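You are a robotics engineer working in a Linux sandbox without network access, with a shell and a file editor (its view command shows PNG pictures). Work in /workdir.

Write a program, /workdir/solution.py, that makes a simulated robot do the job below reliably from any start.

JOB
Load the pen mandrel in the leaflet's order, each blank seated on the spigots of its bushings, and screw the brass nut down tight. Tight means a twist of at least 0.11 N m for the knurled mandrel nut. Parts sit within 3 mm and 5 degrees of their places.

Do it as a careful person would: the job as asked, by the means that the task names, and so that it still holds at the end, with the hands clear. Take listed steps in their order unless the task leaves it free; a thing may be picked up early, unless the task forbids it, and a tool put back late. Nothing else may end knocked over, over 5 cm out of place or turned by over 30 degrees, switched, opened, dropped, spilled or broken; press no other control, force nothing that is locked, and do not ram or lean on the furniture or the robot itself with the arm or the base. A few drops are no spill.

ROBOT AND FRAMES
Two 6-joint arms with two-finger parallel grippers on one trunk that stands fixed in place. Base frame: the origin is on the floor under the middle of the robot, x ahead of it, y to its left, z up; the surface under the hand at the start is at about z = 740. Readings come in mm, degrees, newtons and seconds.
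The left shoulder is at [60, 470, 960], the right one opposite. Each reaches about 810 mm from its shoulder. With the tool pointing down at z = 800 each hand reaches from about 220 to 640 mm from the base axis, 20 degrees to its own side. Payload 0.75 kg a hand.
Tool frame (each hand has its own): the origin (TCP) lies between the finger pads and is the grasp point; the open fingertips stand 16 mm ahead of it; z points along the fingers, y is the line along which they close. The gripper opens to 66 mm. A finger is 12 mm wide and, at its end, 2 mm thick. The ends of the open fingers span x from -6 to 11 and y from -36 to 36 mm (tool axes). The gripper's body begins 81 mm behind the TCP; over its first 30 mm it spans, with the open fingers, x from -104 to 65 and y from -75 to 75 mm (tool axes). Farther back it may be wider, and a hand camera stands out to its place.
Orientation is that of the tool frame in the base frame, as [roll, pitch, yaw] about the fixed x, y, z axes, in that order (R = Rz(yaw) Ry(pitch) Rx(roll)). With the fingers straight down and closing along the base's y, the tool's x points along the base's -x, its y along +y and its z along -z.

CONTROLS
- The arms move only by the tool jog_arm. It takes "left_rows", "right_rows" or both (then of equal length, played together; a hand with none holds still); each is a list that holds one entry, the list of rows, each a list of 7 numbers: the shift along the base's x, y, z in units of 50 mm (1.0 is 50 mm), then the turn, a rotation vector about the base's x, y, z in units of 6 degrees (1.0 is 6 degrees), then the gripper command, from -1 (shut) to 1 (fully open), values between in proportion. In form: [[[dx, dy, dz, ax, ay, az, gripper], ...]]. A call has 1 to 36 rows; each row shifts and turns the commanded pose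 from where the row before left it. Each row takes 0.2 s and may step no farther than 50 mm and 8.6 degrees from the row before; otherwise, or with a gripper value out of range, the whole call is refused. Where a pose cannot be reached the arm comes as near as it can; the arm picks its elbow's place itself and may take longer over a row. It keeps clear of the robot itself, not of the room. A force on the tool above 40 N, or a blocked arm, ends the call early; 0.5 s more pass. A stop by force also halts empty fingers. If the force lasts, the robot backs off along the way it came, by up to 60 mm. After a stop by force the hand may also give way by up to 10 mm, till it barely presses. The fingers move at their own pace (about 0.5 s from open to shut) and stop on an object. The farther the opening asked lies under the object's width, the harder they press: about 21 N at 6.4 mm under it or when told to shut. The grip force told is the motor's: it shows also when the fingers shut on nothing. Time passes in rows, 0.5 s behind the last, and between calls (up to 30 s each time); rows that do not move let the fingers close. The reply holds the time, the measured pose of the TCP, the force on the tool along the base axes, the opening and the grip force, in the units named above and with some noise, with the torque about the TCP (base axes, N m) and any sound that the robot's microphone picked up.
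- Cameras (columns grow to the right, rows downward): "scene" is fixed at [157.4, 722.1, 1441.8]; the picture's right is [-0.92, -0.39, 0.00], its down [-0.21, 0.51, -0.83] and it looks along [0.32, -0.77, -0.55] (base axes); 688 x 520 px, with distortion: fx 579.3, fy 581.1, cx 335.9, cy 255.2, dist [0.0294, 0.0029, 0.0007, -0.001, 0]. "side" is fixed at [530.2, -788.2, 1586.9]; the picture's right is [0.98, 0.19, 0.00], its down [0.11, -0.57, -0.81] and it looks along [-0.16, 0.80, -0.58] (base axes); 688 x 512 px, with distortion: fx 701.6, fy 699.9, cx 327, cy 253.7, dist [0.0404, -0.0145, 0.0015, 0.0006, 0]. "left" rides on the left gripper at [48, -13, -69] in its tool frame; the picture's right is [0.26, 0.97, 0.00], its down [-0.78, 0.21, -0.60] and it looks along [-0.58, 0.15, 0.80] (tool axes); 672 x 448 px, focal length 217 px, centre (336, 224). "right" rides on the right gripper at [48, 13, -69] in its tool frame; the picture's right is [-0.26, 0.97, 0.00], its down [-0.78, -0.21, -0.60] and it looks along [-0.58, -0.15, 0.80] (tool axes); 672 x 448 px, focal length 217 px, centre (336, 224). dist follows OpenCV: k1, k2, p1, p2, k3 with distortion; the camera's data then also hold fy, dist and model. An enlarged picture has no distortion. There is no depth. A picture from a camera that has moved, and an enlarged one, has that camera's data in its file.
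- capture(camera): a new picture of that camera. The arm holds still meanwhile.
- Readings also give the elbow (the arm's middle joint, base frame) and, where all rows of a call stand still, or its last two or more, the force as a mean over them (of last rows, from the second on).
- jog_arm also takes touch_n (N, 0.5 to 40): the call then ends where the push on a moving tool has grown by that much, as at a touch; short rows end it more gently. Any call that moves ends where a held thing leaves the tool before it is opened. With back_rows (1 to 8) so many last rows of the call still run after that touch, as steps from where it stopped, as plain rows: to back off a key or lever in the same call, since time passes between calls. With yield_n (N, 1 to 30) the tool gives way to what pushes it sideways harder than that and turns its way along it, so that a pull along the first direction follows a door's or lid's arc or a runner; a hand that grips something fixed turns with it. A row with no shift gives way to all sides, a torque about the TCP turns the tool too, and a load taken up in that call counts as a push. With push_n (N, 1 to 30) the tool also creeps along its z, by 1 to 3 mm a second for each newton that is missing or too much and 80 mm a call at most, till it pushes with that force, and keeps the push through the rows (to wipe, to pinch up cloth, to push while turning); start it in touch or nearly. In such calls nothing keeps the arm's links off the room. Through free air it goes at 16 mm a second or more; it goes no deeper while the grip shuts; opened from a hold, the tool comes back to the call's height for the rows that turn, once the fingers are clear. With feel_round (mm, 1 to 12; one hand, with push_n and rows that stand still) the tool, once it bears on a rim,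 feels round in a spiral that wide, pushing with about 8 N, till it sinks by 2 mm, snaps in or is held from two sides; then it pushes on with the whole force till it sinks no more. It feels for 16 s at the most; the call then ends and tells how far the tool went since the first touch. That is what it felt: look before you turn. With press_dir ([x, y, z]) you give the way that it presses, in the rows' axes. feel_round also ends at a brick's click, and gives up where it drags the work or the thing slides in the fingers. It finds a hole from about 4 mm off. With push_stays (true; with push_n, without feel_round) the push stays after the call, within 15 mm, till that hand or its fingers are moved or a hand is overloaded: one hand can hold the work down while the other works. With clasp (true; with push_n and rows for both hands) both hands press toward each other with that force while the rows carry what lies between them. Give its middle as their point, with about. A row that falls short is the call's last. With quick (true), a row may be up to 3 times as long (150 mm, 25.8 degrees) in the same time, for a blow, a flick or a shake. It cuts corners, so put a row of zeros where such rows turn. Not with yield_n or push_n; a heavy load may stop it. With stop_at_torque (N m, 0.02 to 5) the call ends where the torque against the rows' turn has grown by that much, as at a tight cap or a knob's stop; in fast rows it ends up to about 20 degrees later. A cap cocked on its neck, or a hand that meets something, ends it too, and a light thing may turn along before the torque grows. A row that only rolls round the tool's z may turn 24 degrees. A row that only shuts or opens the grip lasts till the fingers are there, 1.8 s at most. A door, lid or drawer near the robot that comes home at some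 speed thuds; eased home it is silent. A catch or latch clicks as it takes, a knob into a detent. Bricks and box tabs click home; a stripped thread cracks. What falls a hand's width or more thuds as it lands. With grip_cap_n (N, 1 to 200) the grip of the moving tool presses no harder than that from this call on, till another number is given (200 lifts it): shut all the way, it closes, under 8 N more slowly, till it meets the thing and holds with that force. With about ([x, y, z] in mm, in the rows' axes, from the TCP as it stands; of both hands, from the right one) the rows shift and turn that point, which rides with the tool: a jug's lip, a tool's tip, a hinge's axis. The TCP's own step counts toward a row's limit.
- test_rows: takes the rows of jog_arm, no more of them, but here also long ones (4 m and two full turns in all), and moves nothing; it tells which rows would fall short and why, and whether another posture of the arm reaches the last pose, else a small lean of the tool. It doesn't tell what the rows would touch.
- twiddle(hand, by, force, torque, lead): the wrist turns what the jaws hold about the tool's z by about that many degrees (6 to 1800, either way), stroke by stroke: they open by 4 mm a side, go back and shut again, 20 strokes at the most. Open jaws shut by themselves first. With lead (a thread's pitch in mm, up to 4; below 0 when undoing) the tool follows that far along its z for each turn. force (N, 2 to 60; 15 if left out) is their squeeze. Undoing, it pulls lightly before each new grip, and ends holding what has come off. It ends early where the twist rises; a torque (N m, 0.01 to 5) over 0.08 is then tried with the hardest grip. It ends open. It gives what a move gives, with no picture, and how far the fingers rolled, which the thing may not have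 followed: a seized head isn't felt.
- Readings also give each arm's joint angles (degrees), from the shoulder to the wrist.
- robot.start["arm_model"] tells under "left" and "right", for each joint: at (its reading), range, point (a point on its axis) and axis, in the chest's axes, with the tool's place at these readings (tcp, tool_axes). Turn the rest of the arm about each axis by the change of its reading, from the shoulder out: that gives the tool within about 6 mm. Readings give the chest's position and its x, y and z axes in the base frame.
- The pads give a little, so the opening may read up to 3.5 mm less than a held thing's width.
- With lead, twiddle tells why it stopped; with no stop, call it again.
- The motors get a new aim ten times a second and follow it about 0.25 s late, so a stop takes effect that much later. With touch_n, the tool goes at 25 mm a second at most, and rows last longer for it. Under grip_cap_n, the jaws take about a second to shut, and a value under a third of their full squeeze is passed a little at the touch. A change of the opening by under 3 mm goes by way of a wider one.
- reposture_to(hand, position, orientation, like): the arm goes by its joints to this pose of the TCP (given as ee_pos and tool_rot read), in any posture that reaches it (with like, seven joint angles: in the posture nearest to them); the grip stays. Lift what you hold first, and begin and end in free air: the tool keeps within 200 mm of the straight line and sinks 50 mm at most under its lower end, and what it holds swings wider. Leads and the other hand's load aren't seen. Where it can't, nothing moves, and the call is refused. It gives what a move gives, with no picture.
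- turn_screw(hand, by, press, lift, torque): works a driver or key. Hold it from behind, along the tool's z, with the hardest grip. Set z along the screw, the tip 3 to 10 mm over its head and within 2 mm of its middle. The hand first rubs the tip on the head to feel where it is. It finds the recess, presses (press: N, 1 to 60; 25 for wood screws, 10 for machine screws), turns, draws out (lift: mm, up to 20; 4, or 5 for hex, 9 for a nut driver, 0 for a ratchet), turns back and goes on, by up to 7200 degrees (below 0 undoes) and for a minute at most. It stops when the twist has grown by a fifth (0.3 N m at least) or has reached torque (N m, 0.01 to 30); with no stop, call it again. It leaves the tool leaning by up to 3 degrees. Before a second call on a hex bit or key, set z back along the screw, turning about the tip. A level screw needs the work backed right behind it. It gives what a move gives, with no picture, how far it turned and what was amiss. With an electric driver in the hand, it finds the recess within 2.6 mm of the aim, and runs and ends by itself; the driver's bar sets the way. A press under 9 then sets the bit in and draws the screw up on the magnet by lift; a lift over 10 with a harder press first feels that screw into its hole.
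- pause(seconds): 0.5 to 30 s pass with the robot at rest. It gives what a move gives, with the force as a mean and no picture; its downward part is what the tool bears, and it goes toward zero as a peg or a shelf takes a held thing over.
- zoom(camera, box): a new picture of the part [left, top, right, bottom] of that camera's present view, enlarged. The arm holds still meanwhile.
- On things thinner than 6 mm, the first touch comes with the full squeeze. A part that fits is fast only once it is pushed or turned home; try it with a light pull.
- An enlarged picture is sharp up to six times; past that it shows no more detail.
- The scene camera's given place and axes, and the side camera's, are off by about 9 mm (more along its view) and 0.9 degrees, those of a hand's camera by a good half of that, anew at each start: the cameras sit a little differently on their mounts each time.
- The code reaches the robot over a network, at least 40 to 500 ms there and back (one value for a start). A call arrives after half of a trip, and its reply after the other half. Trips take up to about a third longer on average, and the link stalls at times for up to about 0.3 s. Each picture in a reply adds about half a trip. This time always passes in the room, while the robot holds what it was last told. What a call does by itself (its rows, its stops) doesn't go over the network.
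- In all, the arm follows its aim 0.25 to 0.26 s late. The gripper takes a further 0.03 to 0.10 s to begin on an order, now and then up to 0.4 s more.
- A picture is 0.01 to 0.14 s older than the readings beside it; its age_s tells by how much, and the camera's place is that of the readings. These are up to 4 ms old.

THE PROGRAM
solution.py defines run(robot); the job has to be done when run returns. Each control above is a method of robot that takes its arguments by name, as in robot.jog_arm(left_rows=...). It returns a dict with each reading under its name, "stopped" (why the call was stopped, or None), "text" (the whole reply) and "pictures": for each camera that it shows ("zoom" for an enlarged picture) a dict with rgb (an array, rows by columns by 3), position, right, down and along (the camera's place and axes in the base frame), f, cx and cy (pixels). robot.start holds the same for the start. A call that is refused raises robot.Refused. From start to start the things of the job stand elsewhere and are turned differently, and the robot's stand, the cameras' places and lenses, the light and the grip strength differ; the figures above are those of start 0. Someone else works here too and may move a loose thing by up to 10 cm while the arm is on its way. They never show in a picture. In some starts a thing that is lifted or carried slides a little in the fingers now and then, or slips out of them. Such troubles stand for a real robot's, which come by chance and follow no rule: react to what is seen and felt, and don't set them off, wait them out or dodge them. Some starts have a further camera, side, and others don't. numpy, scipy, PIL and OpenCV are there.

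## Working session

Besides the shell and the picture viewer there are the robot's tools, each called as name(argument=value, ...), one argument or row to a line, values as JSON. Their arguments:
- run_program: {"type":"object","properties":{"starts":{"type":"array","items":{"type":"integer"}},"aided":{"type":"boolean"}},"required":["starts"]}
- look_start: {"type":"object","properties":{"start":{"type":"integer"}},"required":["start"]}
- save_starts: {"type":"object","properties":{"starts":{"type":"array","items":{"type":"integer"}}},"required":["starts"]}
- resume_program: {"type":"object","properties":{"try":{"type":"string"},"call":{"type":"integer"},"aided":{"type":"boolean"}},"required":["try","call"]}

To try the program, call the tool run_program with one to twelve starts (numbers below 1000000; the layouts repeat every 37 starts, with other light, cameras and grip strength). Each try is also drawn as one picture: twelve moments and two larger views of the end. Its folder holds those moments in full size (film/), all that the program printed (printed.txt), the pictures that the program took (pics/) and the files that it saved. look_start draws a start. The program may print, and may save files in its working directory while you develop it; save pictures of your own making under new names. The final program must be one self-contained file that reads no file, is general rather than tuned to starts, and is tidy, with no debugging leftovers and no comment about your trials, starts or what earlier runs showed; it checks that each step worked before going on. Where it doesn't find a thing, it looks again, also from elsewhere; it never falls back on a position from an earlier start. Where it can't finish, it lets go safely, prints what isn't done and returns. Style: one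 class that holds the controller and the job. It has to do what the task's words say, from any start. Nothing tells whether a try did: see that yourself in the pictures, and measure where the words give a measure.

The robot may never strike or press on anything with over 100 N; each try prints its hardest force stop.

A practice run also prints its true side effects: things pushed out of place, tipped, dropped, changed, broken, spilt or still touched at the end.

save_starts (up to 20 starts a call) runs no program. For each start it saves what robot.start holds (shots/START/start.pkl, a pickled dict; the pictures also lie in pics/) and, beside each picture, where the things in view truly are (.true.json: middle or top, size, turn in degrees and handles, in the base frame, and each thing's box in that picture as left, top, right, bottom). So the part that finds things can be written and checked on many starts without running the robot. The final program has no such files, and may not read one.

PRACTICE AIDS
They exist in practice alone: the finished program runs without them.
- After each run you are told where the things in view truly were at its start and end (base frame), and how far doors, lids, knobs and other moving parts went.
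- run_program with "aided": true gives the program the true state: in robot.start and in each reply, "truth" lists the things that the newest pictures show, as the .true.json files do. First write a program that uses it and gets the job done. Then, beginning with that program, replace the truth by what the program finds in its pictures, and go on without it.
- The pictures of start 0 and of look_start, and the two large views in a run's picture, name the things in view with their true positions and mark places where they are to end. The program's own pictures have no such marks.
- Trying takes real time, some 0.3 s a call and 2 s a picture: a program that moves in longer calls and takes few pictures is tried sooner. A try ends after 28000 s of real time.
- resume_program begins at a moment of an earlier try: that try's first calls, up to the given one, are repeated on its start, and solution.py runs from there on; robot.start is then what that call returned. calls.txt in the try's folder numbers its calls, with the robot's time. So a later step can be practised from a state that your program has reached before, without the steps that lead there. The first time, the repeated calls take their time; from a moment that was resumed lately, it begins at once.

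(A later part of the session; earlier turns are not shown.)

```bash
        stiffness = np.diag(np.r_[np.broadcast_to(shift, 3), np.broadcast_to(tilt, 3)] ** -2.0)
        moved, scores = np.zeros(6), []
        for width in widths:
            normal, pull, scores = stiffness.copy(), -stiffness @ moved, []
            for view in views:
                world, pixels, normals = self.outline(shape, place, axes, view)
                if len(pixels) < 20:
                    continue
                offsets = np.linspace(-2.5, 2.5, 21) * width
                found = self.response(self.edges(view), pixels + offsets[:, None, None] * normals, normals)
                weights = np.maximum(found, 0) ** 4 * np.exp(-0.5 * (offsets[:, None] / width) ** 2)
                total = weights.sum(0) + 1e-9
                motions = [*UPRIGHT, *(np.cross(np.radians(axis), world - place) for axis in UPRIGHT)]
                slopes = np.array([((self.project(view, world + 0.01 * m) - pixels) * normals).sum(1) / 0.01
                                   for m in motions])
                weighted = slopes * total / (total + 0.1) / (2 * width) ** 2
                normal += weighted @ slopes.T
                pull += weighted @ (offsets @ weights / total)
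                scores.append(found[10].mean())
            step = 1.3 * np.linalg.solve(normal, pull)
            moved, place, axes = moved + step, place + step[:3], turn(step[3:]) @ axes
        return Record(place=place, axes=axes, score=np.mean(scores) if scores else 0.0)

    def find(self, shape, place, axes, views, reach, **options):
        """Spots a solid near a place and fits it."""
        return self.fit(shape, self.spot(shape, place, axes, views, reach)[1], axes, views, **options)

E
cat > src/50_map.py <<'E'
    # ---------------------------------------------------------------- mapping the table

    @staticmethod
    def ground(cells, height=TABLE):
        """The points over these cells of the map."""
        cells = np.asarray(cells, float)
        return np.concatenate([MAP_CORNER + CELL * cells, np.broadcast_to(height, cells.shape[:-1])[..., None]], -1)

    def colours(self, view):
        """Layers of a wide picture: what is in sight at all, and which colour it has compared with the bare table."""
        logs = np.log(cv2.GaussianBlur(view.rgb.astype(np.float32), (0, 0), 0.6) + 8)
        tones = np.dstack([logs.mean(2), logs[..., 0] - logs[..., 1], logs[..., 1] - logs[..., 2]])
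        rays = self.rays(view, np.stack(np.meshgrid(*(np.arange(1.5, n, 4) for n in logs.shape[1::-1])), -1))
        clear = (rays[..., 2] < -0.35) & ~self.behind_fingers(view, view.place + 200 * rays, 4)
        floor = view.place + rays * ((TABLE - view.place[2]) / np.minimum(rays[..., 2:], -0.1))
        samples = tones[1::4, 1::4][clear & (np.abs(floor[..., :2] - [430, 50]) < [130, 350]).all(-1)]
        bare = samples[norm((samples - np.median(samples, 0))[:, 1:]) < 0.12]
        bright, red, yellow = np.moveaxis(tones - np.median(bare, 0), 2, 0)
        warm = red + yellow
        seen = clear.repeat(4, 0).repeat(4, 1)
        layers = dict(seen=seen, bare=(warm < 0.07) & (red < 0.1) & (bright > -0.45),
                      plate=np.clip(-warm / 0.1, 0, 1) * (bright < -0.1), purple=(red > 0.3) & (yellow < 0.1),
                      wood=(np.abs(red - 0.42) < 0.2) & (np.abs(yellow - 0.53) < 0.2),
                      yellow=(yellow > 0.6) & (yellow > 1.8 * red), dark=(bright < -0.5) & (np.abs(red) < 0.3),
                      grey=((warm > 0.08) | (bright < -0.7)) & (red < 0.28) & (yellow < 0.33))
        return {name: (layer * seen).astype(np.float32) for name, layer in layers.items()}

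    def votes(self, views, name, height):
        """For each cell at this height, the share of the views that see it in this colour."""
        total = np.zeros((*MAP_CELLS, 2), np.float32)
        for view in views:
            lens = np.array([[view.f, 0, view.centre[0]], [0, view.f, view.centre[1]], [0, 0, 1]])
            plane = np.c_[CELL * Y, CELL * X, np.r_[MAP_CORNER, height] - view.place]
            total += cv2.warpPerspective(cv2.merge([view.layers[name], view.layers["seen"]]),
                                         lens @ view.axes.T @ plane, MAP_CELLS[::-1],
                                         flags=cv2.INTER_LINEAR | cv2.WARP_INVERSE_MAP)
        return total[..., 0] / np.maximum(total[..., 1], 2.5), total[..., 1]

    def rectangles(self, votes, size, count):
        """The best rectangles of this size in a map of votes."""
        along = np.mgrid[-56:57, -56:57].transpose(1, 2, 0) * CELL
        best, headings = np.full(MAP_CELLS, -1.0), np.zeros(MAP_CELLS)
        for heading in range(-90, 90, 2):
            out = (np.abs(along @ turn(Z * heading)[:2, :2]) - np.divide(size[:2], 2)).max(-1)
            inner, outer = np.clip(0.5 - out / CELL, 0, 1), (out > 0) & (out < 8)
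            score = cv2.filter2D(votes, -1, inner / inner.sum() - 0.6 * outer / outer.sum())
            headings[score > best] = heading
            best = np.maximum(best, score)
        found = []
        for _ in range(count):
            cell = np.unravel_index(best.argmax(), MAP_CELLS)
            found.append(Record(place=self.ground(cell), axes=turn(Z * headings[cell]), size=size, score=best[cell]))
            offsets = (self.ground(np.stack(np.indices(MAP_CELLS), -1)) - found[-1].place) @ found[-1].axes
            best[(np.abs(offsets[..., :2]) < np.multiply(size[:2], 0.9)).all(-1)] = -1
        return found

    def blobs(self, views):
        """Small things of the parts' colours, the clearest first."""
        found = []
        heights = TABLE + np.arange(6, 50, 4)
        for colour in ("purple", "yellow", "grey"):
            votes = np.array([self.votes(views, colour, height)[0] for height in heights])
            size = 1.8 if colour == "grey" else 3.0
            contrast = ndimage.gaussian_filter(votes, (0.5, size, size)) - 0.8 * ndimage.gaussian_filter(
                votes, (0.5, 3.5 * size, 3.5 * size))
            peaks = (contrast == ndimage.maximum_filter(contrast, (23, 13, 13))) & (contrast > 0.17)
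            for layer, *cell in np.argwhere(peaks):
                found.append(Record(colour=colour, place=self.ground(cell, heights[layer]),
                                    strength=contrast[layer, cell[0], cell[1]]))
        return sorted(found, key=lambda blob: -blob.strength)

    def heights(self, views):
        """A map of how high things may stand: space is free where a camera saw the bare table through it."""
        bare, _ = self.votes(views, "bare", TABLE)
        standing = np.maximum.accumulate(cv2.blur(bare, (5, 5)) > 0.6, axis=0)
        heights = np.zeros(MAP_CELLS, np.float32)
        for height in np.r_[6:60:6, 60:120:10, 120:280:20]:
            bare, seen = self.votes(views, "bare", TABLE + height)
            standing &= (bare < 0.1) & (seen > 1.5)
            heights[standing] = height + 6
        heights = cv2.morphologyEx(heights, cv2.MORPH_OPEN, np.ones((3, 3)))
        for row in range(1, len(heights)):
            heights[row] = np.minimum(heights[row], np.maximum(heights[row - 1], 40) + 2.5 * CELL)
        return heights

E
python3 - <<'E'
s=open('src/30_calib.py').read()
s=s.replace("""        view.place, view.axes = self.camera_pose(view, self.errors[hand])
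        return view

    def camera_pose""","""        return self.place_view(view)

    def place_view(self, view):
        errors = self.errors[view.hand]
        view.place, view.axes = self.camera_pose(view, errors)
        view.pose = self.corrected(view.hand, view.joints, *view.read_pose, errors[:6])
        return view

    def camera_pose""")
s=s.replace('tool=self.read_pose(hand)[1],','read_pose=self.read_pose(hand),')
s=s.replace("""        return self.corrected(view.hand, view.joints, place + view.tool @ errors[6:9],
                              turn(view.tool @ errors[9:]) @ axes, errors[:6])""","""        tool = view.read_pose[1]
        return self.corrected(view.hand, view.joints, place + tool @ errors[6:9],
                              turn(tool @ errors[9:]) @ axes, errors[:6])""")
i=s.index('    def camera(self'); j=s.index('    def zoom(')
s=s[:i]+'''    def camera_at(self, hand, place, axes, width=FULL_OPEN):
        """The hand's camera with the tool at this true pose, without a picture."""
        mount, errors = self.mounts[hand], self.errors[hand]
        return Record(place=place + axes @ (mount.place + errors[6:9]), axes=axes @ turn(errors[9:]) @ mount.axes,
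                      f=mount.f, centre=mount.centre, rgb=mount.rgb, pose=(place, axes), width=width)

'''+s[j:]
s=s.replace("camera = self.camera(hand)","camera = self.camera_at(hand, *self.pose(hand))")
s=s.replace("            view.place, view.axes = self.camera_pose(view, self.errors[view.hand])","            self.place_view(view)")
open('src/30_calib.py','w').write(s)
s=open('src/05_init.py').read().replace("f=view.f, centre=view.centre)","f=view.f, centre=view.centre, rgb=view.rgb)")
open('src/05_init.py','w').write(s)
s=open('src/40_fit.py').read().replace("""        return ((pixels > margin) & (pixels < 2 * view.centre - margin)).all(-1) if view.rgb is None else (
            (pixels > margin) & (pixels < np.array(view.rgb.shape[1::-1]) - margin)).all(-1)""","""        return ((pixels > margin) & (pixels < np.array(view.rgb.shape[1::-1]) - margin)).all(-1)""")
open('src/40_fit.py','w').write(s)
E
python3 build.py; cat > dev/t12.py <<'E'
import sys; sys.path[:0]=['/workdir']
from sol import *
from mont import mont
import pickle,time
np.set_printoptions(precision=2,suppress=True,linewidth=200)
m=MandrelLoader.__new__(MandrelLoader); ims=[]
isp=lambda t:any(w in t['name'] for w in('spacer','bushing','blank','washer','mandrel nut'))
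for s in (0,9,17,19,36):
    V=pickle.load(open(f'/workdir/runs/017_start{s}/views.pkl','rb'))[:18]; E,T=pickle.load(open(f'/workdir/runs/017_start{s}/more.pkl','rb'))
    t=time.time()
    for v in V: v.layers=m.colours(v)
    t1=time.time(); pl=m.rectangles(m.votes(V,'plate',748)[0],PLATE,2); bo=m.rectangles(m.votes(V,'wood',758)[0],BOARD,3); t2=time.time()
    B=m.blobs(V); t3=time.time(); H=m.heights(V); t4=time.time()
    print(s,'%.1f %.1f %.1f %.1f'%(t1-t,t2-t1,t3-t2,t4-t3),*['%s %.0f %.2f'%(r.place[:2],heading_of(r.axes[:,0]),r.score) for r in pl+bo],'|',*[(x['centre'][:2],x['yaw']) for x in T if 'peg board' in x['name']])
    P=[x for x in T if isp(x)]; out=[]
    for b in B:
        d=[norm((b.place-x['centre'])[:2]) for x in P]; k=np.argmin(d); h=H[tuple(((b.place[:2]-MAP_CORNER)/CELL).astype(int))]
        if d[k]<12: out.append('%s:%s %.2f d%.0f z%+.0f'%(b.colour[0],P[k]['name'][:3],b.strength,d[k],b.place[2]-P[k]['centre'][2]))
        elif b.place[0]<640: out.append('(%s %.2f %d,%d,%d h%d)'%(b.colour[0],b.strength,*b.place,h))
    print('   ',', '.join(out))
    ims.append(cv2.applyColorMap(np.clip(np.sqrt(H[::-1,::-1])*16,0,255).astype(np.uint8),cv2.COLORMAP_TURBO))
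mont(ims,3,480)
E
cd dev; python3 t12.py
```

```text
0 0.5 1.3 2.2 1.1 [438. 118.] 0 0.54 [700. -30.] 8 0.30 [424. 268.] 0 0.83 [458. -38.] 28 0.75 [306. 478.] -90 0.75 | ([433.0, 270.0], -90.0) ([467.0, -38.0], -63.0)
    g:bla 0.74 d7 z-1, g:bla 0.71 d6 z-1, p:pur 0.68 d6 z-12, g:mid 0.68 d5 z+3, g:end 0.67 d7 z-3, g:end 0.66 d6 z+7, (g 0.65 424,478,746 h42), y:knu 0.63 d6 z-2, g:nyl 0.63 d7 z-6, (g 0.63 440,122,770 h0), y:yel 0.63 d8 z+4, (g 0.63 512,478,746 h36), (g 0.51 596,-460,746 h60), (g 0.48 596,-194,746 h36), (g 0.48 416,156,746 h12), (g 0.47 596,-254,746 h55), (g 0.46 626,-480,762 h135), (g 0.46 610,322,746 h36), (g 0.45 416,86,746 h0), (g 0.43 466,156,746 h0), (g 0.43 618,-438,774 h115), (g 0.42 594,-352,746 h50), (g 0.42 466,84,746 h0), (g 0.40 184,392,746 h0), (g 0.40 636,328,786 h66), (g 0.39 594,-388,746 h55), (g 0.38 186,272,746 h0), (g 0.38 598,478,762 h0), (g 0.38 636,110,746 h55), (g 0.37 186,162,746 h0), (g 0.37 186,144,746 h0), (g 0.37 188,-126,746 h0), (g 0.37 186,194,746 h0), (g 0.37 626,182,746 h55), (g 0.37 186,114,746 h0), (g 0.37 186,-4,746 h0), (g 0.37 186,228,746 h0), (g 0.37 186,20,746 h0), (g 0.37 630,152,746 h50), (g 0.37 618,240,746 h55), (g 0.37 188,-184,746 h0), (g 0.37 184,452,746 h0), (g 0.37 186,44,746 h0), (g 0.36 184,472,746 h0), (g 0.36 614,270,746 h50), (g 0.36 186,-62,746 h0), (g 0.36 186,-76,746 h0), (g 0.36 188,-238,746 h0), (g 0.36 338,478,746 h12), (g 0.35 188,-278,746 h0), (g 0.35 188,-302,746 h0), (g 0.35 188,-378,746 h0), (g 0.35 188,-404,746 h0), (g 0.35 186,-342,746 h0), (g 0.35 336,462,746 h18), (g 0.35 188,-320,746 h0), (g 0.35 188,-446,746 h0), (g 0.35 188,-480,746 h0), (g 0.34 188,-426,746 h0), (g 0.34 276,442,746 h0), (g 0.33 276,420,746 h18), (g 0.33 274,478,746 h0), (g 0.33 278,404,746 h30), (g 0.33 528,298,754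 h18), (g 0.33 638,478,774 h0), (g 0.32 528,242,754 h18), (g 0.29 502,302,754 h18), (g 0.29 562,-16,754 h18), (g 0.28 460,302,754 h18), (g 0.28 404,300,758 h24), (g 0.28 206,478,746 h0), (g 0.28 150,346,754 h0), (g 0.28 484,302,754 h18), (g 0.28 150,296,746 h0), (g 0.27 552,8,754 h18), (g 0.26 208,414,746 h0), (g 0.26 536,30,758 h24), (g 0.26 208,390,746 h0), (g 0.26 430,302,754 h18), (g 0.26 208,358,746 h0), (g 0.26 330,300,758 h18), (g 0.26 208,432,746 h0), (g 0.25 206,456,746 h0), (g 0.25 310,400,746 h0), (g 0.25 294,-280,754 h18), (g 0.25 204,-52,774 h0), (g 0.25 324,268,746 h0), (g 0.25 422,-282,754 h18), (g 0.24 450,-282,754 h18), (g 0.24 290,-198,750 h0), (g 0.24 356,300,758 h24), (g 0.24 454,-78,754 h18), (g 0.24 356,236,746 h0), (g 0.24 372,-460,754 h18), (g 0.24 448,236,746 h0), (g 0.24 506,-52,750 h0), (g 0.24 398,-464,754 h12), (g 0.24 476,234,746 h0), (g 0.23 534,-38,750 h0), (g 0.23 302,-444,786 h0), (g 0.23 332,-284,754 h0), (g 0.23 290,-224,750 h0), (g 0.23 412,236,746 h0), (g 0.23 488,-60,754 h18), (g 0.23 356,-454,754 h12), (g 0.23 452,-182,754 h24), (g 0.23 454,-210,754 h18), (g 0.23 290,-240,750 h0), (g 0.22 268,-126,746 h12), (g 0.22 322,-174,746 h0), (g 0.22 440,-10,746 h0), (g 0.22 456,-420,750 h12), g:yel 0.22 d9 z+20, (g 0.22 360,-54,746 h18), (g 0.22 356,-282,754 h18), (g 0.21 452,-226,758 h24), (g 0.21 456,-248,754 h12), (g 0.20 326,-410,746 h12), (g 0.20 354,-174,746 h0), (g 0.20 390,-110,754 h18), (g 0.20 470,188,746 h0), (g 0.20 326,-380,746 h0), (g 0.20 412,-24,746 h0), (g 0.20 378,-176,746 h12), (g 0.20 506,24,746 h0), (g 0.19 304,-480,766 h0), (g 0.19 572,228,786 h0), (g 0.19 382,-40,746 h0), (g 0.18 290,338,786 h0), (g 0.18 268,-102,746 h0), (g 0.18 400,-176,746 h0), (g 0.18 364,-334,746 h0), (g 0.18 580,168,786 h0), (g 0.18 418,-176,746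 h0), (g 0.17 288,-410,746 h0)
9 0.5 1.3 2.0 1.1 [398.  68.] 0 0.59 [ 676. -138.] -82 0.32 [382. 218.] 0 0.83 [264. 458.] -90 0.79 [352. -80.] 16 0.77 | ([383.0, 220.0], -90.0) ([352.0, -81.0], -74.0)
    g:mid 0.74 d1 z+6, g:end 0.73 d1 z-3, g:bla 0.73 d1 z-1, g:bla 0.71 d2 z-1, y:yel 0.71 d1 z+8, g:end 0.67 d1 z+7, (g 0.65 400,70,766 h0), g:nyl 0.65 d2 z-2, p:pur 0.59 d3 z+8, (g 0.56 458,430,746 h48), (g 0.54 380,428,746 h42), (g 0.51 558,-242,746 h47), (g 0.50 570,214,746 h36), (g 0.49 630,-190,746 h36), (g 0.49 572,444,746 h55), (g 0.47 558,-312,746 h60), (g 0.45 558,-408,746 h55), (g 0.44 374,106,746 h0), (g 0.44 230,478,750 h12), (g 0.43 374,36,746 h0), (g 0.41 176,-296,746 h0), (g 0.41 232,432,754 h24), (g 0.41 424,36,750 h0), (g 0.41 620,-130,746 h55), (g 0.41 178,-244,750 h0), (g 0.41 424,106,746 h0), (g 0.41 178,-362,746 h0), (g 0.41 178,-456,746 h0), (g 0.41 232,398,754 h24), (g 0.40 606,-38,746 h55), (g 0.40 178,-436,746 h0), (g 0.40 176,-330,746 h0), (g 0.40 176,-222,750 h0), (g 0.40 174,-166,746 h0), (g 0.40 178,-390,746 h0), (g 0.40 178,-268,754 h0), (g 0.40 174,-148,746 h0), (g 0.40 558,-468,746 h60), (g 0.39 596,32,746 h55), (g 0.39 172,10,746 h0), (g 0.39 292,474,746 h18), (g 0.39 174,-128,746 h0), (g 0.39 576,162,746 h55), (g 0.39 582,124,746 h55), (g 0.39 586,100,746 h55), (g 0.39 168,448,762 h0), (g 0.39 168,420,762 h0), (g 0.38 174,-88,746 h0), (g 0.38 168,348,762 h0), (g 0.38 174,-102,746 h0), (g 0.38 168,394,762 h0), (g 0.38 292,452,746 h18), (g 0.38 168,326,762 h0), (g 0.38 232,376,750 h24), (g 0.38 172,-12,746 h0), (g 0.38 172,-46,746 h0), (g 0.38 172,-66,746 h0), (g 0.37 172,-30,746 h0), (g 0.37 636,-240,746 h76), (g 0.36 170,284,770 h0), (g 0.36 292,434,746 h18), (g 0.36 626,442,746 h186), (g 0.36 482,250,758 h24), (g 0.36 170,212,766 h0), (g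 0.35 292,390,746 h12), (g 0.34 172,90,766 h0), (g 0.34 172,118,766 h0), (g 0.34 172,54,766 h0), (g 0.34 354,466,766 h0), (g 0.34 172,32,766 h0), (g 0.33 288,352,746 h0), (g 0.33 172,158,770 h0), (p 0.31 622,-36,786 h95), (g 0.31 252,-328,758 h24), (g 0.30 484,192,754 h24), (g 0.29 304,-330,758 h24), (g 0.29 456,-80,758 h24), (g 0.29 284,248,758 h24), (g 0.28 282,-350,746 h0), (g 0.28 304,-398,746 h0), (g 0.28 422,252,758 h12), (g 0.27 598,-298,746 h160), (g 0.27 628,-22,786 h115), (g 0.27 412,-284,754 h24), (g 0.26 408,-330,758 h24), (g 0.26 284,188,750 h18), (g 0.26 408,-480,758 h18), (g 0.26 298,186,746 h12), (g 0.26 452,188,746 h0), (g 0.26 400,250,758 h24), (g 0.26 320,186,746 h0), (g 0.26 442,-26,758 h24), (g 0.26 410,-312,766 h30), (g 0.25 356,186,746 h0), (g 0.25 606,-414,754 h166), (g 0.25 626,-332,782 h186), (g 0.25 354,252,758 h0), (g 0.25 398,188,746 h0), (g 0.25 432,-92,754 h18), (g 0.25 270,-376,786 h0), (g 0.25 426,188,746 h0), (g 0.25 348,-332,758 h18), (g 0.25 264,-398,770 h0), (g 0.25 280,212,750 h0), (g 0.25 288,-460,754 h18), (g 0.25 622,-296,786 h206), (g 0.24 334,252,758 h0), (g 0.24 400,-102,750 h18), (g 0.24 452,-60,758 h24), (g 0.24 150,-258,746 h0), (g 0.23 410,-232,758 h24), (g 0.23 358,-114,754 h18), (g 0.23 250,-280,754 h24), (g 0.23 536,172,786 h0), (g 0.23 268,-138,754 h0), (g 0.23 374,-332,758 h18), (g 0.23 376,252,758 h18), (g 0.23 376,-108,754 h18), (g 0.22 314,250,758 h24), (g 0.21 334,-358,746 h0), (g 0.21 250,-250,758 h24), (g 0.21 312,-128,754 h0), (g 0.21 344,-226,746 h0), (g 0.21 250,-80,758 h24), (g 0.21 630,182,746 h186), (g 0.21 322,-226,746 h0), (g 0.21 250,-232,754 h24), (g 0.21 526,-218,786 h0), (g 0.21 306,-58,750 h0), (g 0.20 634,412,786 h0), (g 0.20 262,372,746 h81), (g 0.20 274,-226,746 h0), (g 0.20 398,-32,750 h0), (g 0.20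 330,-52,750 h0), (g 0.19 252,-98,754 h12), (g 0.19 290,18,766 h0), (g 0.19 414,-420,746 h0), (g 0.19 448,478,762 h0), (g 0.18 296,-226,746 h0), (g 0.18 600,412,786 h0), (g 0.17 374,376,786 h0), (g 0.17 342,-306,782 h48), (g 0.17 456,138,786 h0), (g 0.17 286,-296,786 h60)
17 0.5 1.3 2.8 1.0 [548.  16.] 0 0.60 [ 660. -480.] 0 0.19 [536. 168.] 0 0.84 [ 564. -132.] -2 0.76 [416. 402.] -90 0.75 | ([533.0, 170.0], -90.0) ([562.0, -130.0], -92.0)
    g:mid 0.75 d5 z+6, g:bla 0.73 d5 z-1, y:yel 0.69 d4 z+16, g:end 0.68 d7 z+1, g:bla 0.68 d7 z-1, p:pur 0.68 d8 z+20, g:end 0.68 d7 z+7, (g 0.66 552,18,770 h0), g:nyl 0.66 d2 z+6, y:knu 0.65 d4 z+2, (g 0.58 576,478,774 h76), (g 0.57 616,378,746 h48), (g 0.55 536,380,746 h48), (g 0.50 520,432,746 h12), (g 0.45 386,456,746 h0), (g 0.44 450,432,762 h36), (g 0.42 522,472,758 h90), (g 0.42 636,478,754 h18), (g 0.41 452,462,754 h24), (g 0.40 636,194,762 h30), (g 0.40 452,404,746 h12), (g 0.39 452,376,746 h12), (g 0.38 294,-332,746 h0), (g 0.37 602,460,786 h48), (g 0.36 292,478,746 h0), (g 0.36 292,404,746 h0), (g 0.35 564,-290,758 h24), (g 0.35 314,432,786 h0), (g 0.34 448,310,754 h18), (g 0.34 388,326,746 h0), (g 0.34 294,338,746 h0), (g 0.34 292,312,746 h0), (g 0.33 388,388,746 h0), (g 0.33 564,-362,758 h24), (g 0.33 290,20,746 h0), (g 0.33 288,-56,746 h0), (g 0.32 290,54,746 h0), (g 0.32 294,358,746 h0), (g 0.32 488,478,746 h0), (g 0.32 574,-344,746 h0), (g 0.32 320,460,746 h0), (g 0.32 290,178,746 h0), (g 0.32 290,208,746 h0), (g 0.32 530,54,746 h0), (g 0.32 290,140,746 h0), (g 0.32 390,306,746 h18), (g 0.32 290,-104,746 h0), (g 0.32 556,456,746 h96), (g 0.31 422,300,746 h0), (g 0.31 290,-136,746 h0), (g 0.31 460,200,758 h24), (g 0.31 288,-178,746 h0), (g 0.31 288,-162,746 h0), (g 0.31 288,-264,746 h0), (g 0.31 510,200,758 h24), (g 0.31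 604,200,758 h24), (g 0.31 286,-458,746 h0), (g 0.30 286,-430,746 h0), (g 0.30 334,478,786 h0), (g 0.30 552,-214,786 h48), (g 0.30 572,200,758 h0), (g 0.30 544,200,758 h0), (g 0.29 484,200,758 h24), (g 0.29 296,252,746 h0), (g 0.29 438,140,746 h30), (g 0.29 452,-384,758 h24), (g 0.28 614,-166,754 h24), (g 0.27 464,-132,746 h0), (g 0.27 634,-132,786 h48), (g 0.27 578,-18,750 h0), (g 0.27 578,52,750 h0), (g 0.27 276,-480,782 h0), (g 0.27 530,-18,746 h0), (g 0.26 566,-166,754 h0), (g 0.26 254,446,746 h0), (g 0.26 248,418,786 h0), (g 0.26 318,380,746 h0), (g 0.26 466,-102,746 h36), (g 0.26 420,-384,758 h18), (g 0.26 244,478,786 h0), (g 0.26 318,358,746 h0), (g 0.26 498,-278,746 h0), (g 0.25 406,-382,758 h24), (g 0.25 150,318,746 h0), (g 0.25 460,136,746 h18), g:yel 0.25 d11 z-16, (g 0.25 164,296,746 h0), (g 0.25 230,342,746 h0), (g 0.25 540,-164,754 h0), (g 0.25 240,372,778 h0), (g 0.25 432,-278,746 h0), (g 0.25 458,-278,746 h0), (g 0.25 164,342,746 h0), (g 0.25 404,-280,746 h24), (g 0.24 578,134,746 h0), (g 0.24 632,-100,746 h0), (g 0.24 208,362,746 h0), (g 0.24 538,136,746 h24), (g 0.24 186,360,746 h0), (g 0.24 256,232,786 h0), (g 0.23 194,334,762 h0), (g 0.23 400,-342,746 h18), (g 0.23 422,-366,786 h45), (g 0.23 540,-98,746 h0), (g 0.23 568,-98,750 h0), (g 0.23 582,-98,750 h0), (g 0.23 484,-384,758 h24), (g 0.23 522,-98,746 h0), (g 0.23 210,256,746 h0), (g 0.23 608,-100,746 h0), (g 0.23 400,-362,746 h24), (g 0.23 516,-384,758 h24), (g 0.23 540,-382,762 h24), (g 0.23 210,292,786 h0), (g 0.23 232,196,786 h0), (g 0.23 400,-304,746 h18), (g 0.22 516,-368,778 h42), (g 0.22 492,-96,746 h0), (g 0.21 436,-480,746 h0), (g 0.21 450,-366,782 h36), (g 0.21 310,-458,786 h0), (g 0.21 314,-396,746 h0), (g 0.20 450,-454,746 h0), (g 0.20 562,-480,754 h18), (g 0.20 586,-410,766 h0), (g 0.20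 150,-480,746 h0), (g 0.20 150,-478,746 h0), (g 0.20 150,-476,746 h0), (g 0.20 150,-474,746 h0), (g 0.20 150,-472,746 h0), (g 0.20 150,-470,746 h0), (g 0.20 150,-468,746 h0), (g 0.20 150,-466,746 h0), (g 0.20 150,-464,746 h0), (g 0.20 150,-462,746 h0), (g 0.20 150,-460,746 h0), (g 0.20 150,-458,746 h0), (g 0.20 150,-456,746 h0), (g 0.20 150,-454,746 h0), (g 0.20 150,-452,746 h0), (g 0.20 150,-450,746 h0), (g 0.20 150,-448,746 h0), (g 0.20 150,-446,746 h0), (g 0.20 150,-444,746 h0), (g 0.20 150,-442,746 h0), (g 0.20 150,-440,746 h0), (g 0.20 150,-438,746 h0), (g 0.20 150,-436,746 h0), (g 0.20 150,-434,746 h0), (g 0.20 150,-432,746 h0), (g 0.20 150,-430,746 h0), (g 0.20 150,-428,746 h0), (g 0.20 150,-426,746 h0), (g 0.20 150,-424,746 h0), (g 0.20 150,-422,746 h0), (g 0.20 150,-420,746 h0), (g 0.20 150,-418,746 h0), (g 0.20 150,-416,746 h0), (g 0.20 150,-414,746 h0), (g 0.20 150,-412,746 h0), (g 0.20 150,-410,746 h0), (g 0.20 150,-408,746 h0), (g 0.20 150,-406,746 h0), (g 0.20 150,-404,746 h0), (g 0.20 150,-402,746 h0), (g 0.20 150,-400,746 h0), (g 0.20 150,-398,746 h0), (g 0.20 150,-396,746 h0), (g 0.20 150,-394,746 h0), (g 0.20 150,-392,746 h0), (g 0.20 150,-390,746 h0), (g 0.20 150,-388,746 h0), (g 0.20 150,-386,746 h0), (g 0.20 150,-384,746 h0), (g 0.20 150,-382,746 h0), (g 0.20 150,-380,746 h0), (g 0.20 150,-378,746 h0), (g 0.20 150,-376,746 h0), (g 0.20 150,-374,746 h0), (g 0.20 150,-372,746 h0), (g 0.20 150,-370,746 h0), (g 0.20 150,-368,746 h0), (g 0.20 150,-366,746 h0), (g 0.20 150,-364,746 h0), (g 0.20 150,-362,746 h0), (g 0.20 150,-360,746 h0), (g 0.20 150,-358,746 h0), (g 0.20 150,-356,746 h0), (g 0.20 150,-354,746 h0), (g 0.20 150,-352,746 h0), (g 0.20 150,-350,746 h0), (g 0.20 150,-348,746 h0), (g 0.20 150,-346,746 h0), (g 0.20 150,-344,746 h0), (g 0.20 150,-342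,746 h0), (g 0.20 150,-340,746 h0), (g 0.20 150,-338,746 h0), (g 0.20 150,-336,746 h0), (g 0.20 150,-334,746 h0), (g 0.20 150,-332,746 h0), (g 0.20 150,-330,746 h0), (g 0.20 150,-328,746 h0), (g 0.20 150,-326,746 h0), (g 0.20 150,-324,746 h0), (g 0.20 150,-322,746 h0), (g 0.20 150,-320,746 h0), (g 0.20 150,-318,746 h0), (g 0.20 150,-316,746 h0), (g 0.20 150,-314,746 h0), (g 0.20 150,-312,746 h0), (g 0.20 150,-310,746 h0), (g 0.20 150,-308,746 h0), (g 0.20 150,-306,746 h0), (g 0.20 150,-304,746 h0), (g 0.20 150,-302,746 h0), (g 0.20 150,-300,746 h0), (g 0.20 150,-298,746 h0), (g 0.20 150,-296,746 h0), (g 0.20 150,-294,746 h0), (g 0.20 150,-292,746 h0), (g 0.20 150,-290,746 h0), (g 0.20 150,-288,746 h0), (g 0.20 150,-286,746 h0), (g 0.20 150,-284,746 h0), (g 0.20 150,-282,746 h0), (g 0.20 150,-280,746 h0), (g 0.20 150,-278,746 h0), (g 0.20 150,-276,746 h0), (g 0.20 150,-274,746 h0), (g 0.20 150,-272,746 h0), (g 0.20 150,-270,746 h0), (g 0.20 150,-268,746 h0), (g 0.20 150,-266,746 h0), (g 0.20 150,-264,746 h0), (g 0.20 150,-262,746 h0), (g 0.20 150,-260,746 h0), (g 0.20 150,-258,746 h0), (g 0.20 150,-256,746 h0), (g 0.20 150,-254,746 h0), (g 0.20 150,-252,746 h0), (g 0.20 150,-250,746 h0), (g 0.20 150,-248,746 h0), (g 0.20 150,-246,746 h0), (g 0.20 150,-244,746 h0), (g 0.20 150,-242,746 h0), (g 0.20 150,-240,746 h0), (g 0.20 150,-238,746 h0), (g 0.20 150,-236,746 h0), (g 0.20 150,-234,746 h0), (g 0.20 150,-232,746 h0), (g 0.20 150,-230,746 h0), (g 0.20 150,-228,746 h0), (g 0.20 150,-226,746 h0), (g 0.20 150,-224,746 h0), (g 0.20 150,-222,746 h0), (g 0.20 150,-220,746 h0), (g 0.20 150,-218,746 h0), (g 0.20 150,-216,746 h0), (g 0.20 150,-214,746 h0), (g 0.20 150,-212,746 h0), (g 0.20 150,-210,746 h0), (g 0.20 150,-208,746 h0), (g 0.20 150,-206,746 h0), (g 0.20 150,-204,746 h0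), (g 0.20 150,-202,746 h0), (g 0.20 150,-200,746 h0), (g 0.20 150,-198,746 h0), (g 0.20 150,-196,746 h0), (g 0.20 150,-194,746 h0), (g 0.20 150,-192,746 h0), (g 0.20 150,-190,746 h0), (g 0.20 150,-188,746 h0), (g 0.20 150,-186,746 h0), (g 0.20 150,-184,746 h0), (g 0.20 150,-182,746 h0), (g 0.20 150,-180,746 h0), (g 0.20 150,-178,746 h0), (g 0.20 150,-176,746 h0), (g 0.20 150,-174,746 h0), (g 0.20 150,-172,746 h0), (g 0.20 150,-170,746 h0), (g 0.20 150,-168,746 h0), (g 0.20 150,-166,746 h0), (g 0.20 150,-164,746 h0), (g 0.20 150,-162,746 h0), (g 0.20 150,-160,746 h0), (g 0.20 150,-158,746 h0), (g 0.20 150,-156,746 h0), (g 0.20 150,...
< truncated lines 5-8 >
... h0), (g 0.20 170,-406,786 h0), (g 0.20 170,-404,786 h0), (g 0.20 170,-402,786 h0), (g 0.20 170,-400,786 h0), (g 0.20 170,-398,786 h0), (g 0.20 170,-396,786 h0), (g 0.20 170,-394,786 h0), (g 0.20 170,-392,786 h0), (g 0.20 170,-390,786 h0), (g 0.20 170,-388,786 h0), (g 0.20 170,-386,786 h0), (g 0.20 170,-384,786 h0), (g 0.20 170,-382,786 h0), (g 0.20 170,-380,786 h0), (g 0.20 170,-378,786 h0), (g 0.20 170,-376,786 h0), (g 0.20 170,-374,786 h0), (g 0.20 170,-372,786 h0), (g 0.20 170,-370,786 h0), (g 0.20 170,-368,786 h0), (g 0.20 170,-366,786 h0), (g 0.20 170,-364,786 h0), (g 0.20 170,-362,786 h0), (g 0.20 170,-360,786 h0), (g 0.20 170,-358,786 h0), (g 0.20 170,-356,786 h0), (g 0.20 170,-354,786 h0), (g 0.20 170,-352,786 h0), (g 0.20 170,-350,786 h0), (g 0.20 170,-348,786 h0), (g 0.20 170,-346,786 h0), (g 0.20 170,-344,786 h0), (g 0.20 170,-342,786 h0), (g 0.20 170,-340,786 h0), (g 0.20 170,-338,786 h0), (g 0.20 170,-336,786 h0), (g 0.20 170,-334,786 h0), (g 0.20 170,-332,786 h0), (g 0.20 170,-330,786 h0), (g 0.20 170,-328,786 h0), (g 0.20 170,-326,786 h0), (g 0.20 170,-324,786 h0), (g 0.20 170,-322,786 h0), (g 0.20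 170,-320,786 h0), (g 0.20 170,-318,786 h0), (g 0.20 170,-316,786 h0), (g 0.20 170,-314,786 h0), (g 0.20 170,-312,786 h0), (g 0.20 170,-310,786 h0), (g 0.20 170,-308,786 h0), (g 0.20 170,-306,786 h0), (g 0.20 170,-304,786 h0), (g 0.20 170,-302,786 h0), (g 0.20 170,-300,786 h0), (g 0.20 170,-298,786 h0), (g 0.20 170,-296,786 h0), (g 0.20 170,-294,786 h0), (g 0.20 170,-292,786 h0), (g 0.20 170,-290,786 h0), (g 0.20 170,-288,786 h0), (g 0.20 170,-286,786 h0), (g 0.20 170,-284,786 h0), (g 0.20 170,-282,786 h0), (g 0.20 170,-280,786 h0), (g 0.20 170,-278,786 h0), (g 0.20 170,-276,786 h0), (g 0.20 170,-274,786 h0), (g 0.20 170,-272,786 h0), (g 0.20 170,-270,786 h0), (g 0.20 170,-268,786 h0), (g 0.20 170,-266,786 h0), (g 0.20 170,-264,786 h0), (g 0.20 170,-262,786 h0), (g 0.20 170,-260,786 h0), (g 0.20 170,-120,786 h0), (g 0.20 170,-118,786 h0), (g 0.20 170,-116,786 h0), (g 0.20 170,-114,786 h0), (g 0.20 170,-112,786 h0), (g 0.20 170,-110,786 h0), (g 0.20 170,-108,786 h0), (g 0.20 170,-106,786 h0), (g 0.20 170,-104,786 h0), (g 0.20 170,-102,786 h0), (g 0.20 170,-100,786 h0), (g 0.20 170,-98,786 h0), (g 0.20 170,-96,786 h0), (g 0.20 170,-94,786 h0), (g 0.20 170,-92,786 h0), (g 0.20 170,-90,786 h0), (g 0.20 170,-88,786 h0), (g 0.20 170,-86,786 h0), (g 0.20 170,-84,786 h0), (g 0.20 170,-82,786 h0), (g 0.20 170,-80,786 h0), (g 0.20 170,-78,786 h0), (g 0.20 170,66,786 h0), (g 0.20 170,68,786 h0), (g 0.20 170,70,786 h0), (g 0.20 170,442,786 h0), (g 0.20 170,444,786 h0), (g 0.20 170,446,786 h0), (g 0.20 170,448,786 h0), (g 0.20 170,450,786 h0), (g 0.20 170,452,786 h0), (g 0.20 170,454,786 h0), (g 0.20 170,456,786 h0), (g 0.20 170,458,786 h0), (g 0.20 170,460,786 h0), (g 0.20 170,462,786 h0), (g 0.20 170,464,786 h0), (g 0.20 170,466,786 h0), (g 0.20 170,468,786 h0), (g 0.20 170,470,786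 h0), (g 0.20 170,472,786 h0), (g 0.20 170,474,786 h0), (g 0.20 170,476,786 h0), (g 0.20 170,478,786 h0), (g 0.20 172,-480,786 h0), (g 0.20 172,-478,786 h0), (g 0.20 172,-476,786 h0), (g 0.20 172,-474,786 h0), (g 0.20 172,-472,786 h0), (g 0.20 172,-470,786 h0), (g 0.20 172,-468,786 h0), (g 0.20 172,-466,786 h0), (g 0.20 172,-464,786 h0), (g 0.20 172,-462,786 h0), (g 0.20 172,-460,786 h0), (g 0.20 172,-458,786 h0), (g 0.20 172,-456,786 h0), (g 0.20 172,-454,786 h0), (g 0.20 172,-452,786 h0), (g 0.20 172,-450,786 h0), (g 0.20 172,-448,786 h0), (g 0.20 172,-446,786 h0), (g 0.20 172,-444,786 h0), (g 0.20 172,-442,786 h0), (g 0.20 172,-440,786 h0), (g 0.20 172,-438,786 h0), (g 0.20 172,-436,786 h0), (g 0.20 172,-434,786 h0), (g 0.20 172,-432,786 h0), (g 0.20 172,-430,786 h0), (g 0.20 172,-428,786 h0), (g 0.20 172,-426,786 h0), (g 0.20 172,-424,786 h0), (g 0.20 172,-422,786 h0), (g 0.20 172,-420,786 h0), (g 0.20 172,-418,786 h0), (g 0.20 172,-416,786 h0), (g 0.20 172,-414,786 h0), (g 0.20 172,-412,786 h0), (g 0.20 172,-410,786 h0), (g 0.20 172,-408,786 h0), (g 0.20 172,-406,786 h0), (g 0.20 172,-404,786 h0), (g 0.20 172,-402,786 h0), (g 0.20 172,-400,786 h0), (g 0.20 172,-398,786 h0), (g 0.20 172,-396,786 h0), (g 0.20 172,-394,786 h0), (g 0.20 172,-392,786 h0), (g 0.20 172,-390,786 h0), (g 0.20 172,-388,786 h0), (g 0.20 172,-386,786 h0), (g 0.20 172,-384,786 h0), (g 0.20 172,-382,786 h0), (g 0.20 172,-380,786 h0), (g 0.20 172,-378,786 h0), (g 0.20 172,-376,786 h0), (g 0.20 172,-374,786 h0), (g 0.20 172,-372,786 h0), (g 0.20 172,-370,786 h0), (g 0.20 172,-368,786 h0), (g 0.20 172,-366,786 h0), (g 0.20 172,-364,786 h0), (g 0.20 172,-362,786 h0), (g 0.20 172,-360,786 h0), (g 0.20 172,-358,786 h0), (g 0.20 172,-356,786 h0), (g 0.20 172,-354,786 h0), (g 0.20 172,-352,786 h0), (g 0.20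 172,-350,786 h0), (g 0.20 172,-348,786 h0), (g 0.20 172,-346,786 h0), (g 0.20 172,-344,786 h0), (g 0.20 172,-342,786 h0), (g 0.20 172,-340,786 h0), (g 0.20 172,-338,786 h0), (g 0.20 172,-336,786 h0), (g 0.20 172,-334,786 h0), (g 0.20 172,-332,786 h0), (g 0.20 172,-330,786 h0), (g 0.20 172,-328,786 h0), (g 0.20 172,-326,786 h0), (g 0.20 172,-324,786 h0), (g 0.20 172,-322,786 h0), (g 0.20 172,-320,786 h0), (g 0.20 172,-318,786 h0), (g 0.20 172,-316,786 h0), (g 0.20 172,-314,786 h0), (g 0.20 172,-312,786 h0), (g 0.20 172,-310,786 h0), (g 0.20 172,-308,786 h0), (g 0.20 172,-306,786 h0), (g 0.20 172,-304,786 h0), (g 0.20 172,-302,786 h0), (g 0.20 172,-300,786 h0), (g 0.20 172,-298,786 h0), (g 0.20 172,-296,786 h0), (g 0.20 172,-294,786 h0), (g 0.20 172,-292,786 h0), (g 0.20 172,-290,786 h0), (g 0.20 172,-288,786 h0), (g 0.20 172,-286,786 h0), (g 0.20 172,-284,786 h0), (g 0.20 172,-282,786 h0), (g 0.20 172,-280,786 h0), (g 0.20 172,-278,786 h0), (g 0.20 172,-276,786 h0), (g 0.20 172,-274,786 h0), (g 0.20 172,-272,786 h0), (g 0.20 172,-270,786 h0), (g 0.20 172,-268,786 h0), (g 0.20 172,-266,786 h0), (g 0.20 172,-264,786 h0), (g 0.20 172,-262,786 h0), (g 0.20 172,-260,786 h0), (g 0.20 172,-120,786 h0), (g 0.20 172,-118,786 h0), (g 0.20 172,-116,786 h0), (g 0.20 172,-114,786 h0), (g 0.20 172,-112,786 h0), (g 0.20 172,-110,786 h0), (g 0.20 172,-108,786 h0), (g 0.20 172,-106,786 h0), (g 0.20 172,-104,786 h0), (g 0.20 172,-102,786 h0), (g 0.20 172,-100,786 h0), (g 0.20 172,-98,786 h0), (g 0.20 172,-96,786 h0), (g 0.20 172,-94,786 h0), (g 0.20 172,-92,786 h0), (g 0.20 172,-90,786 h0), (g 0.20 172,-88,786 h0), (g 0.20 172,-86,786 h0), (g 0.20 172,-84,786 h0), (g 0.20 172,-82,786 h0), (g 0.20 172,-80,786 h0), (g 0.20 172,-78,786 h0), (g 0.20 172,66,786 h0), (g 0.20 172,68,786 h0), (g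 0.20 174,-480,786 h0), (g 0.20 174,-478,786 h0), (g 0.20 174,-476,786 h0), (g 0.20 174,-474,786 h0), (g 0.20 174,-472,786 h0), (g 0.20 174,-470,786 h0), (g 0.20 174,-468,786 h0), (g 0.20 174,-466,786 h0), (g 0.20 174,-464,786 h0), (g 0.20 174,-462,786 h0), (g 0.20 174,-460,786 h0), (g 0.20 174,-458,786 h0), (g 0.20 174,-456,786 h0), (g 0.20 174,-454,786 h0), (g 0.20 174,-452,786 h0), (g 0.20 174,-450,786 h0), (g 0.20 174,-448,786 h0), (g 0.20 174,-446,786 h0), (g 0.20 174,-444,786 h0), (g 0.20 174,-442,786 h0), (g 0.20 174,-440,786 h0), (g 0.20 174,-438,786 h0), (g 0.20 174,-436,786 h0), (g 0.20 174,-434,786 h0), (g 0.20 174,-432,786 h0), (g 0.20 174,-430,786 h0), (g 0.20 174,-428,786 h0), (g 0.20 174,-426,786 h0), (g 0.20 174,-424,786 h0), (g 0.20 174,-422,786 h0), (g 0.20 174,-420,786 h0), (g 0.20 174,-418,786 h0), (g 0.20 174,-416,786 h0), (g 0.20 174,-414,786 h0), (g 0.20 174,-412,786 h0), (g 0.20 174,-410,786 h0), (g 0.20 174,-408,786 h0), (g 0.20 174,-406,786 h0), (g 0.20 174,-404,786 h0), (g 0.20 174,-402,786 h0), (g 0.20 174,-400,786 h0), (g 0.20 174,-398,786 h0), (g 0.20 174,-396,786 h0), (g 0.20 174,-394,786 h0), (g 0.20 174,-392,786 h0), (g 0.20 174,-390,786 h0), (g 0.20 174,-388,786 h0), (g 0.20 174,-386,786 h0), (g 0.20 174,-384,786 h0), (g 0.20 174,-382,786 h0), (g 0.20 174,-380,786 h0), (g 0.20 174,-378,786 h0), (g 0.20 174,-376,786 h0), (g 0.20 174,-374,786 h0), (g 0.20 174,-372,786 h0), (g 0.20 174,-370,786 h0), (g 0.20 174,-368,786 h0), (g 0.20 174,-366,786 h0), (g 0.20 174,-364,786 h0), (g 0.20 174,-362,786 h0), (g 0.20 174,-360,786 h0), (g 0.20 174,-358,786 h0), (g 0.20 174,-356,786 h0), (g 0.20 174,-354,786 h0), (g 0.20 174,-352,786 h0), (g 0.20 174,-350,786 h0), (g 0.20 174,-348,786 h0), (g 0.20 174,-346,786 h0), (g 0.20 174,-344,786 h0), (g 0.20 174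,-342,786 h0), (g 0.20 174,-340,786 h0), (g 0.20 174,-338,786 h0), (g 0.20 174,-336,786 h0), (g 0.20 174,-334,786 h0), (g 0.20 174,-332,786 h0), (g 0.20 174,-330,786 h0), (g 0.20 174,-328,786 h0), (g 0.20 174,-326,786 h0), (g 0.20 174,-324,786 h0), (g 0.20 174,-322,786 h0), (g 0.20 174,-320,786 h0), (g 0.20 174,-318,786 h0), (g 0.20 174,-316,786 h0), (g 0.20 174,-314,786 h0), (g 0.20 174,-312,786 h0), (g 0.20 174,-310,786 h0), (g 0.20 174,-308,786 h0), (g 0.20 174,-306,786 h0), (g 0.20 174,-304,786 h0), (g 0.20 174,-302,786 h0), (g 0.20 174,-300,786 h0), (g 0.20 174,-298,786 h0), (g 0.20 174,-296,786 h0), (g 0.20 174,-294,786 h0), (g 0.20 174,-292,786 h0), (g 0.20 174,-290,786 h0), (g 0.20 174,-288,786 h0), (g 0.20 174,-286,786 h0), (g 0.20 174,-284,786 h0), (g 0.20 174,-282,786 h0), (g 0.20 174,-280,786 h0), (g 0.20 174,-278,786 h0), (g 0.20 174,-276,786 h0), (g 0.20 174,-274,786 h0), (g 0.20 174,-272,786 h0), (g 0.20 174,-270,786 h0), (g 0.20 174,-268,786 h0), (g 0.20 174,-266,786 h0), (g 0.20 174,-264,786 h0), (g 0.20 174,-262,786 h0), (g 0.20 174,-260,786 h0), (g 0.20 174,-120,786 h0), (g 0.20 174,-118,786 h0), (g 0.20 174,-116,786 h0), (g 0.20 174,-114,786 h0), (g 0.20 174,-112,786 h0), (g 0.20 174,-110,786 h0), (g 0.20 174,-108,786 h0), (g 0.20 174,-106,786 h0), (g 0.20 174,-104,786 h0), (g 0.20 174,-102,786 h0), (g 0.20 174,-100,786 h0), (g 0.20 174,-98,786 h0), (g 0.20 174,-96,786 h0), (g 0.20 174,-94,786 h0), (g 0.20 174,-92,786 h0), (g 0.20 174,-90,786 h0), (g 0.20 174,-88,786 h0), (g 0.20 174,-86,786 h0), (g 0.20 174,-84,786 h0), (g 0.20 174,-82,786 h0), (g 0.20 174,-80,786 h0), (g 0.20 174,-78,786 h0), (g 0.20 174,66,786 h0), (g 0.20 174,68,786 h0), (g 0.20 176,-432,786 h0), (g 0.20 176,-430,786 h0), (g 0.20 176,-428,786 h0), (g 0.20 176,-426,786 h0), (g 0.20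 176,-424,786 h0), (g 0.20 176,-422,786 h0), (g 0.20 176,-420,786 h0), (g 0.20 176,-418,786 h0), (g 0.20 176,-416,786 h0), (g 0.20 176,-414,786 h0), (g 0.20 176,-412,786 h0), (g 0.20 176,-410,786 h0), (g 0.20 176,-408,786 h0), (g 0.20 176,-406,786 h0), (g 0.20 176,-404,786 h0), (g 0.20 176,-402,786 h0), (g 0.20 176,-400,786 h0), (g 0.20 176,-398,786 h0), (g 0.20 178,-424,786 h0), (g 0.20 178,-422,786 h0), (g 0.20 178,-420,786 h0), (g 0.20 178,-418,786 h0), (g 0.20 178,-416,786 h0), (g 0.20 178,-414,786 h0), (g 0.20 330,-262,746 h0), (g 0.19 390,-78,750 h12), (g 0.19 264,-248,786 h0), (g 0.19 446,0,750 h0), (g 0.19 390,-8,750 h0), (g 0.18 284,-88,754 h24), (g 0.18 350,-14,750 h0), (g 0.18 520,478,774 h0), (g 0.18 306,-90,750 h12), (g 0.18 408,-6,750 h0), (g 0.18 274,-32,758 h12), (g 0.17 358,-346,758 h24), (g 0.17 406,-240,746 h0), (g 0.17 384,-240,746 h0)
36 0.5 1.3 1.8 1.0 [396.  68.] 0 0.48 [670. -56.] -76 0.31 [380. 218.] 0 0.81 [364. -84.] 0 0.78 [262. 448.] -90 0.77 | ([383.0, 220.0], -90.0) ([365.0, -84.0], -91.0)
    g:end 0.74 d1 z+1, g:bla 0.71 d3 z-1, y:yel 0.71 d2 z+12, y:knu 0.71 d0 z+2, g:bla 0.66 d2 z-1, g:end 0.66 d2 z+7, p:pur 0.64 d1 z-12, g:nyl 0.63 d1 z-2, g:mid 0.61 d2 z+6, (g 0.55 398,68,762 h0), (g 0.51 372,106,746 h12), (g 0.51 556,-240,746 h45), (g 0.50 388,436,766 h36), (g 0.50 450,422,786 h0), (g 0.49 470,436,762 h30), (g 0.49 626,-116,746 h24), (g 0.49 226,478,750 h12), (g 0.48 556,-304,746 h55), (g 0.47 228,432,746 h24), (g 0.46 554,286,746 h30), (g 0.45 374,36,746 h0), (g 0.45 422,106,746 h0), (g 0.45 556,-404,746 h55), (g 0.43 228,388,746 h12), (g 0.42 176,-300,746 h0), (g 0.42 176,-236,750 h0), (g 0.42 174,-272,746 h0), (g 0.42 176,-332,746 h0), (g 0.41 178,-448,746 h0), (g 0.41 548,-480,762 h0), (g 0.41 176,-372,746 h0), (g 0.41 174,-214,746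 h0), (g 0.41 176,-412,746 h0), (g 0.41 176,-180,746 h0), (g 0.41 172,-118,746 h0), (g 0.40 612,-48,746 h55), (g 0.40 174,-152,746 h0), (g 0.40 178,-480,746 h0), (g 0.40 172,-94,746 h0), (g 0.40 598,30,746 h55), (g 0.39 566,444,746 h55), (g 0.39 292,456,746 h18), (g 0.39 168,118,746 h0), (g 0.39 170,-32,746 h0), (g 0.39 162,302,746 h0), (g 0.39 166,150,746 h0), (g 0.38 162,370,746 h0), (g 0.38 170,-68,746 h0), (g 0.38 170,-4,746 h0), (g 0.38 598,454,786 h135), (g 0.38 162,416,746 h0), (g 0.38 582,114,746 h50), (g 0.38 162,392,746 h0), (g 0.38 168,348,762 h0), (g 0.38 300,478,770 h0), (g 0.37 162,446,746 h0), (g 0.36 564,476,786 h50), (g 0.36 568,194,746 h55), (g 0.36 358,478,746 h0), (g 0.36 166,478,758 h0), (g 0.36 564,218,746 h55), (g 0.36 292,426,746 h0), (g 0.36 164,244,746 h0), (g 0.35 170,224,770 h0), (g 0.35 168,34,746 h0), (g 0.35 452,478,750 h0), (g 0.35 634,-238,746 h76), (g 0.35 302,-402,746 h45), (g 0.34 482,250,754 h18), (g 0.34 168,72,746 h0), (g 0.32 312,-328,762 h24), (p 0.30 616,38,782 h105), (g 0.30 290,388,746 h12), (g 0.30 284,-352,746 h0), (g 0.30 482,192,754 h18), (g 0.30 252,-326,762 h30), (g 0.30 484,224,754 h18), (g 0.27 620,52,786 h120), (g 0.27 296,-480,758 h24), (g 0.27 280,-330,766 h55), (g 0.27 346,-328,770 h24), (g 0.27 400,252,754 h12), (y 0.27 636,-60,778 h110), (g 0.27 280,192,750 h18), (g 0.27 310,424,786 h0), (g 0.27 292,364,746 h0), (g 0.26 466,-56,754 h18), (g 0.26 464,-112,758 h24), (g 0.26 626,130,786 h170), (g 0.26 278,220,746 h0), (g 0.26 630,148,786 h186), (g 0.26 614,-416,746 h200), (g 0.26 410,-308,766 h30), (g 0.25 332,252,754 h18), (g 0.25 362,252,754 h18), (g 0.25 282,250,754 h18), (g 0.25 262,-410,766 h0), (g 0.25 630,-300,754 h226), (g 0.25 624,-328,786 h186), (g 0.25 396,186,746 h0), (g 0.24 150,-232,746 h0), (g 0.24 638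,-394,754 h126), (g 0.24 402,-480,762 h24), (g 0.24 366,186,746 h0), (g 0.24 444,188,746 h0), (g 0.24 322,186,746 h0), (g 0.23 434,-118,754 h0), (g 0.23 424,186,746 h0), (g 0.23 372,-330,758 h18), (g 0.23 468,-82,754 h18), (g 0.23 528,470,786 h0), (g 0.23 248,-276,754 h0), (g 0.23 410,-230,758 h24), (g 0.23 412,-266,758 h18), (g 0.23 402,-118,754 h0), (g 0.22 344,-356,754 h0), (g 0.22 250,294,786 h0), (g 0.22 636,240,786 h245), (g 0.22 520,232,786 h0), (g 0.22 452,-200,746 h0), (g 0.21 330,444,786 h0), (g 0.21 318,58,746 h12), (g 0.21 264,-56,754 h0), (g 0.21 250,-252,762 h24), (g 0.21 476,-214,786 h48), (g 0.21 600,246,758 h155), (g 0.21 266,-112,758 h24), (g 0.21 264,-78,754 h18), (g 0.21 620,408,786 h0), (g 0.21 536,144,786 h0), (g 0.21 398,-50,746 h0), (g 0.21 276,-226,746 h0), (g 0.20 392,-224,746 h0), (g 0.20 496,478,786 h0), (g 0.20 286,-434,746 h24), (g 0.20 320,-224,746 h0), (g 0.20 364,-116,754 h18), (g 0.20 288,-116,750 h0), (g 0.20 364,-224,746 h0), (g 0.19 528,176,786 h0), (g 0.19 460,-224,754 h42), (g 0.19 340,-224,746 h0), (g 0.19 294,-50,746 h0), (g 0.19 348,-50,750 h0), (g 0.18 596,408,786 h0), (g 0.18 286,-298,786 h76), (g 0.18 338,-116,758 h18), (g 0.18 388,364,786 h0), (g 0.18 322,76,746 h0), (g 0.18 406,-350,746 h0)
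```

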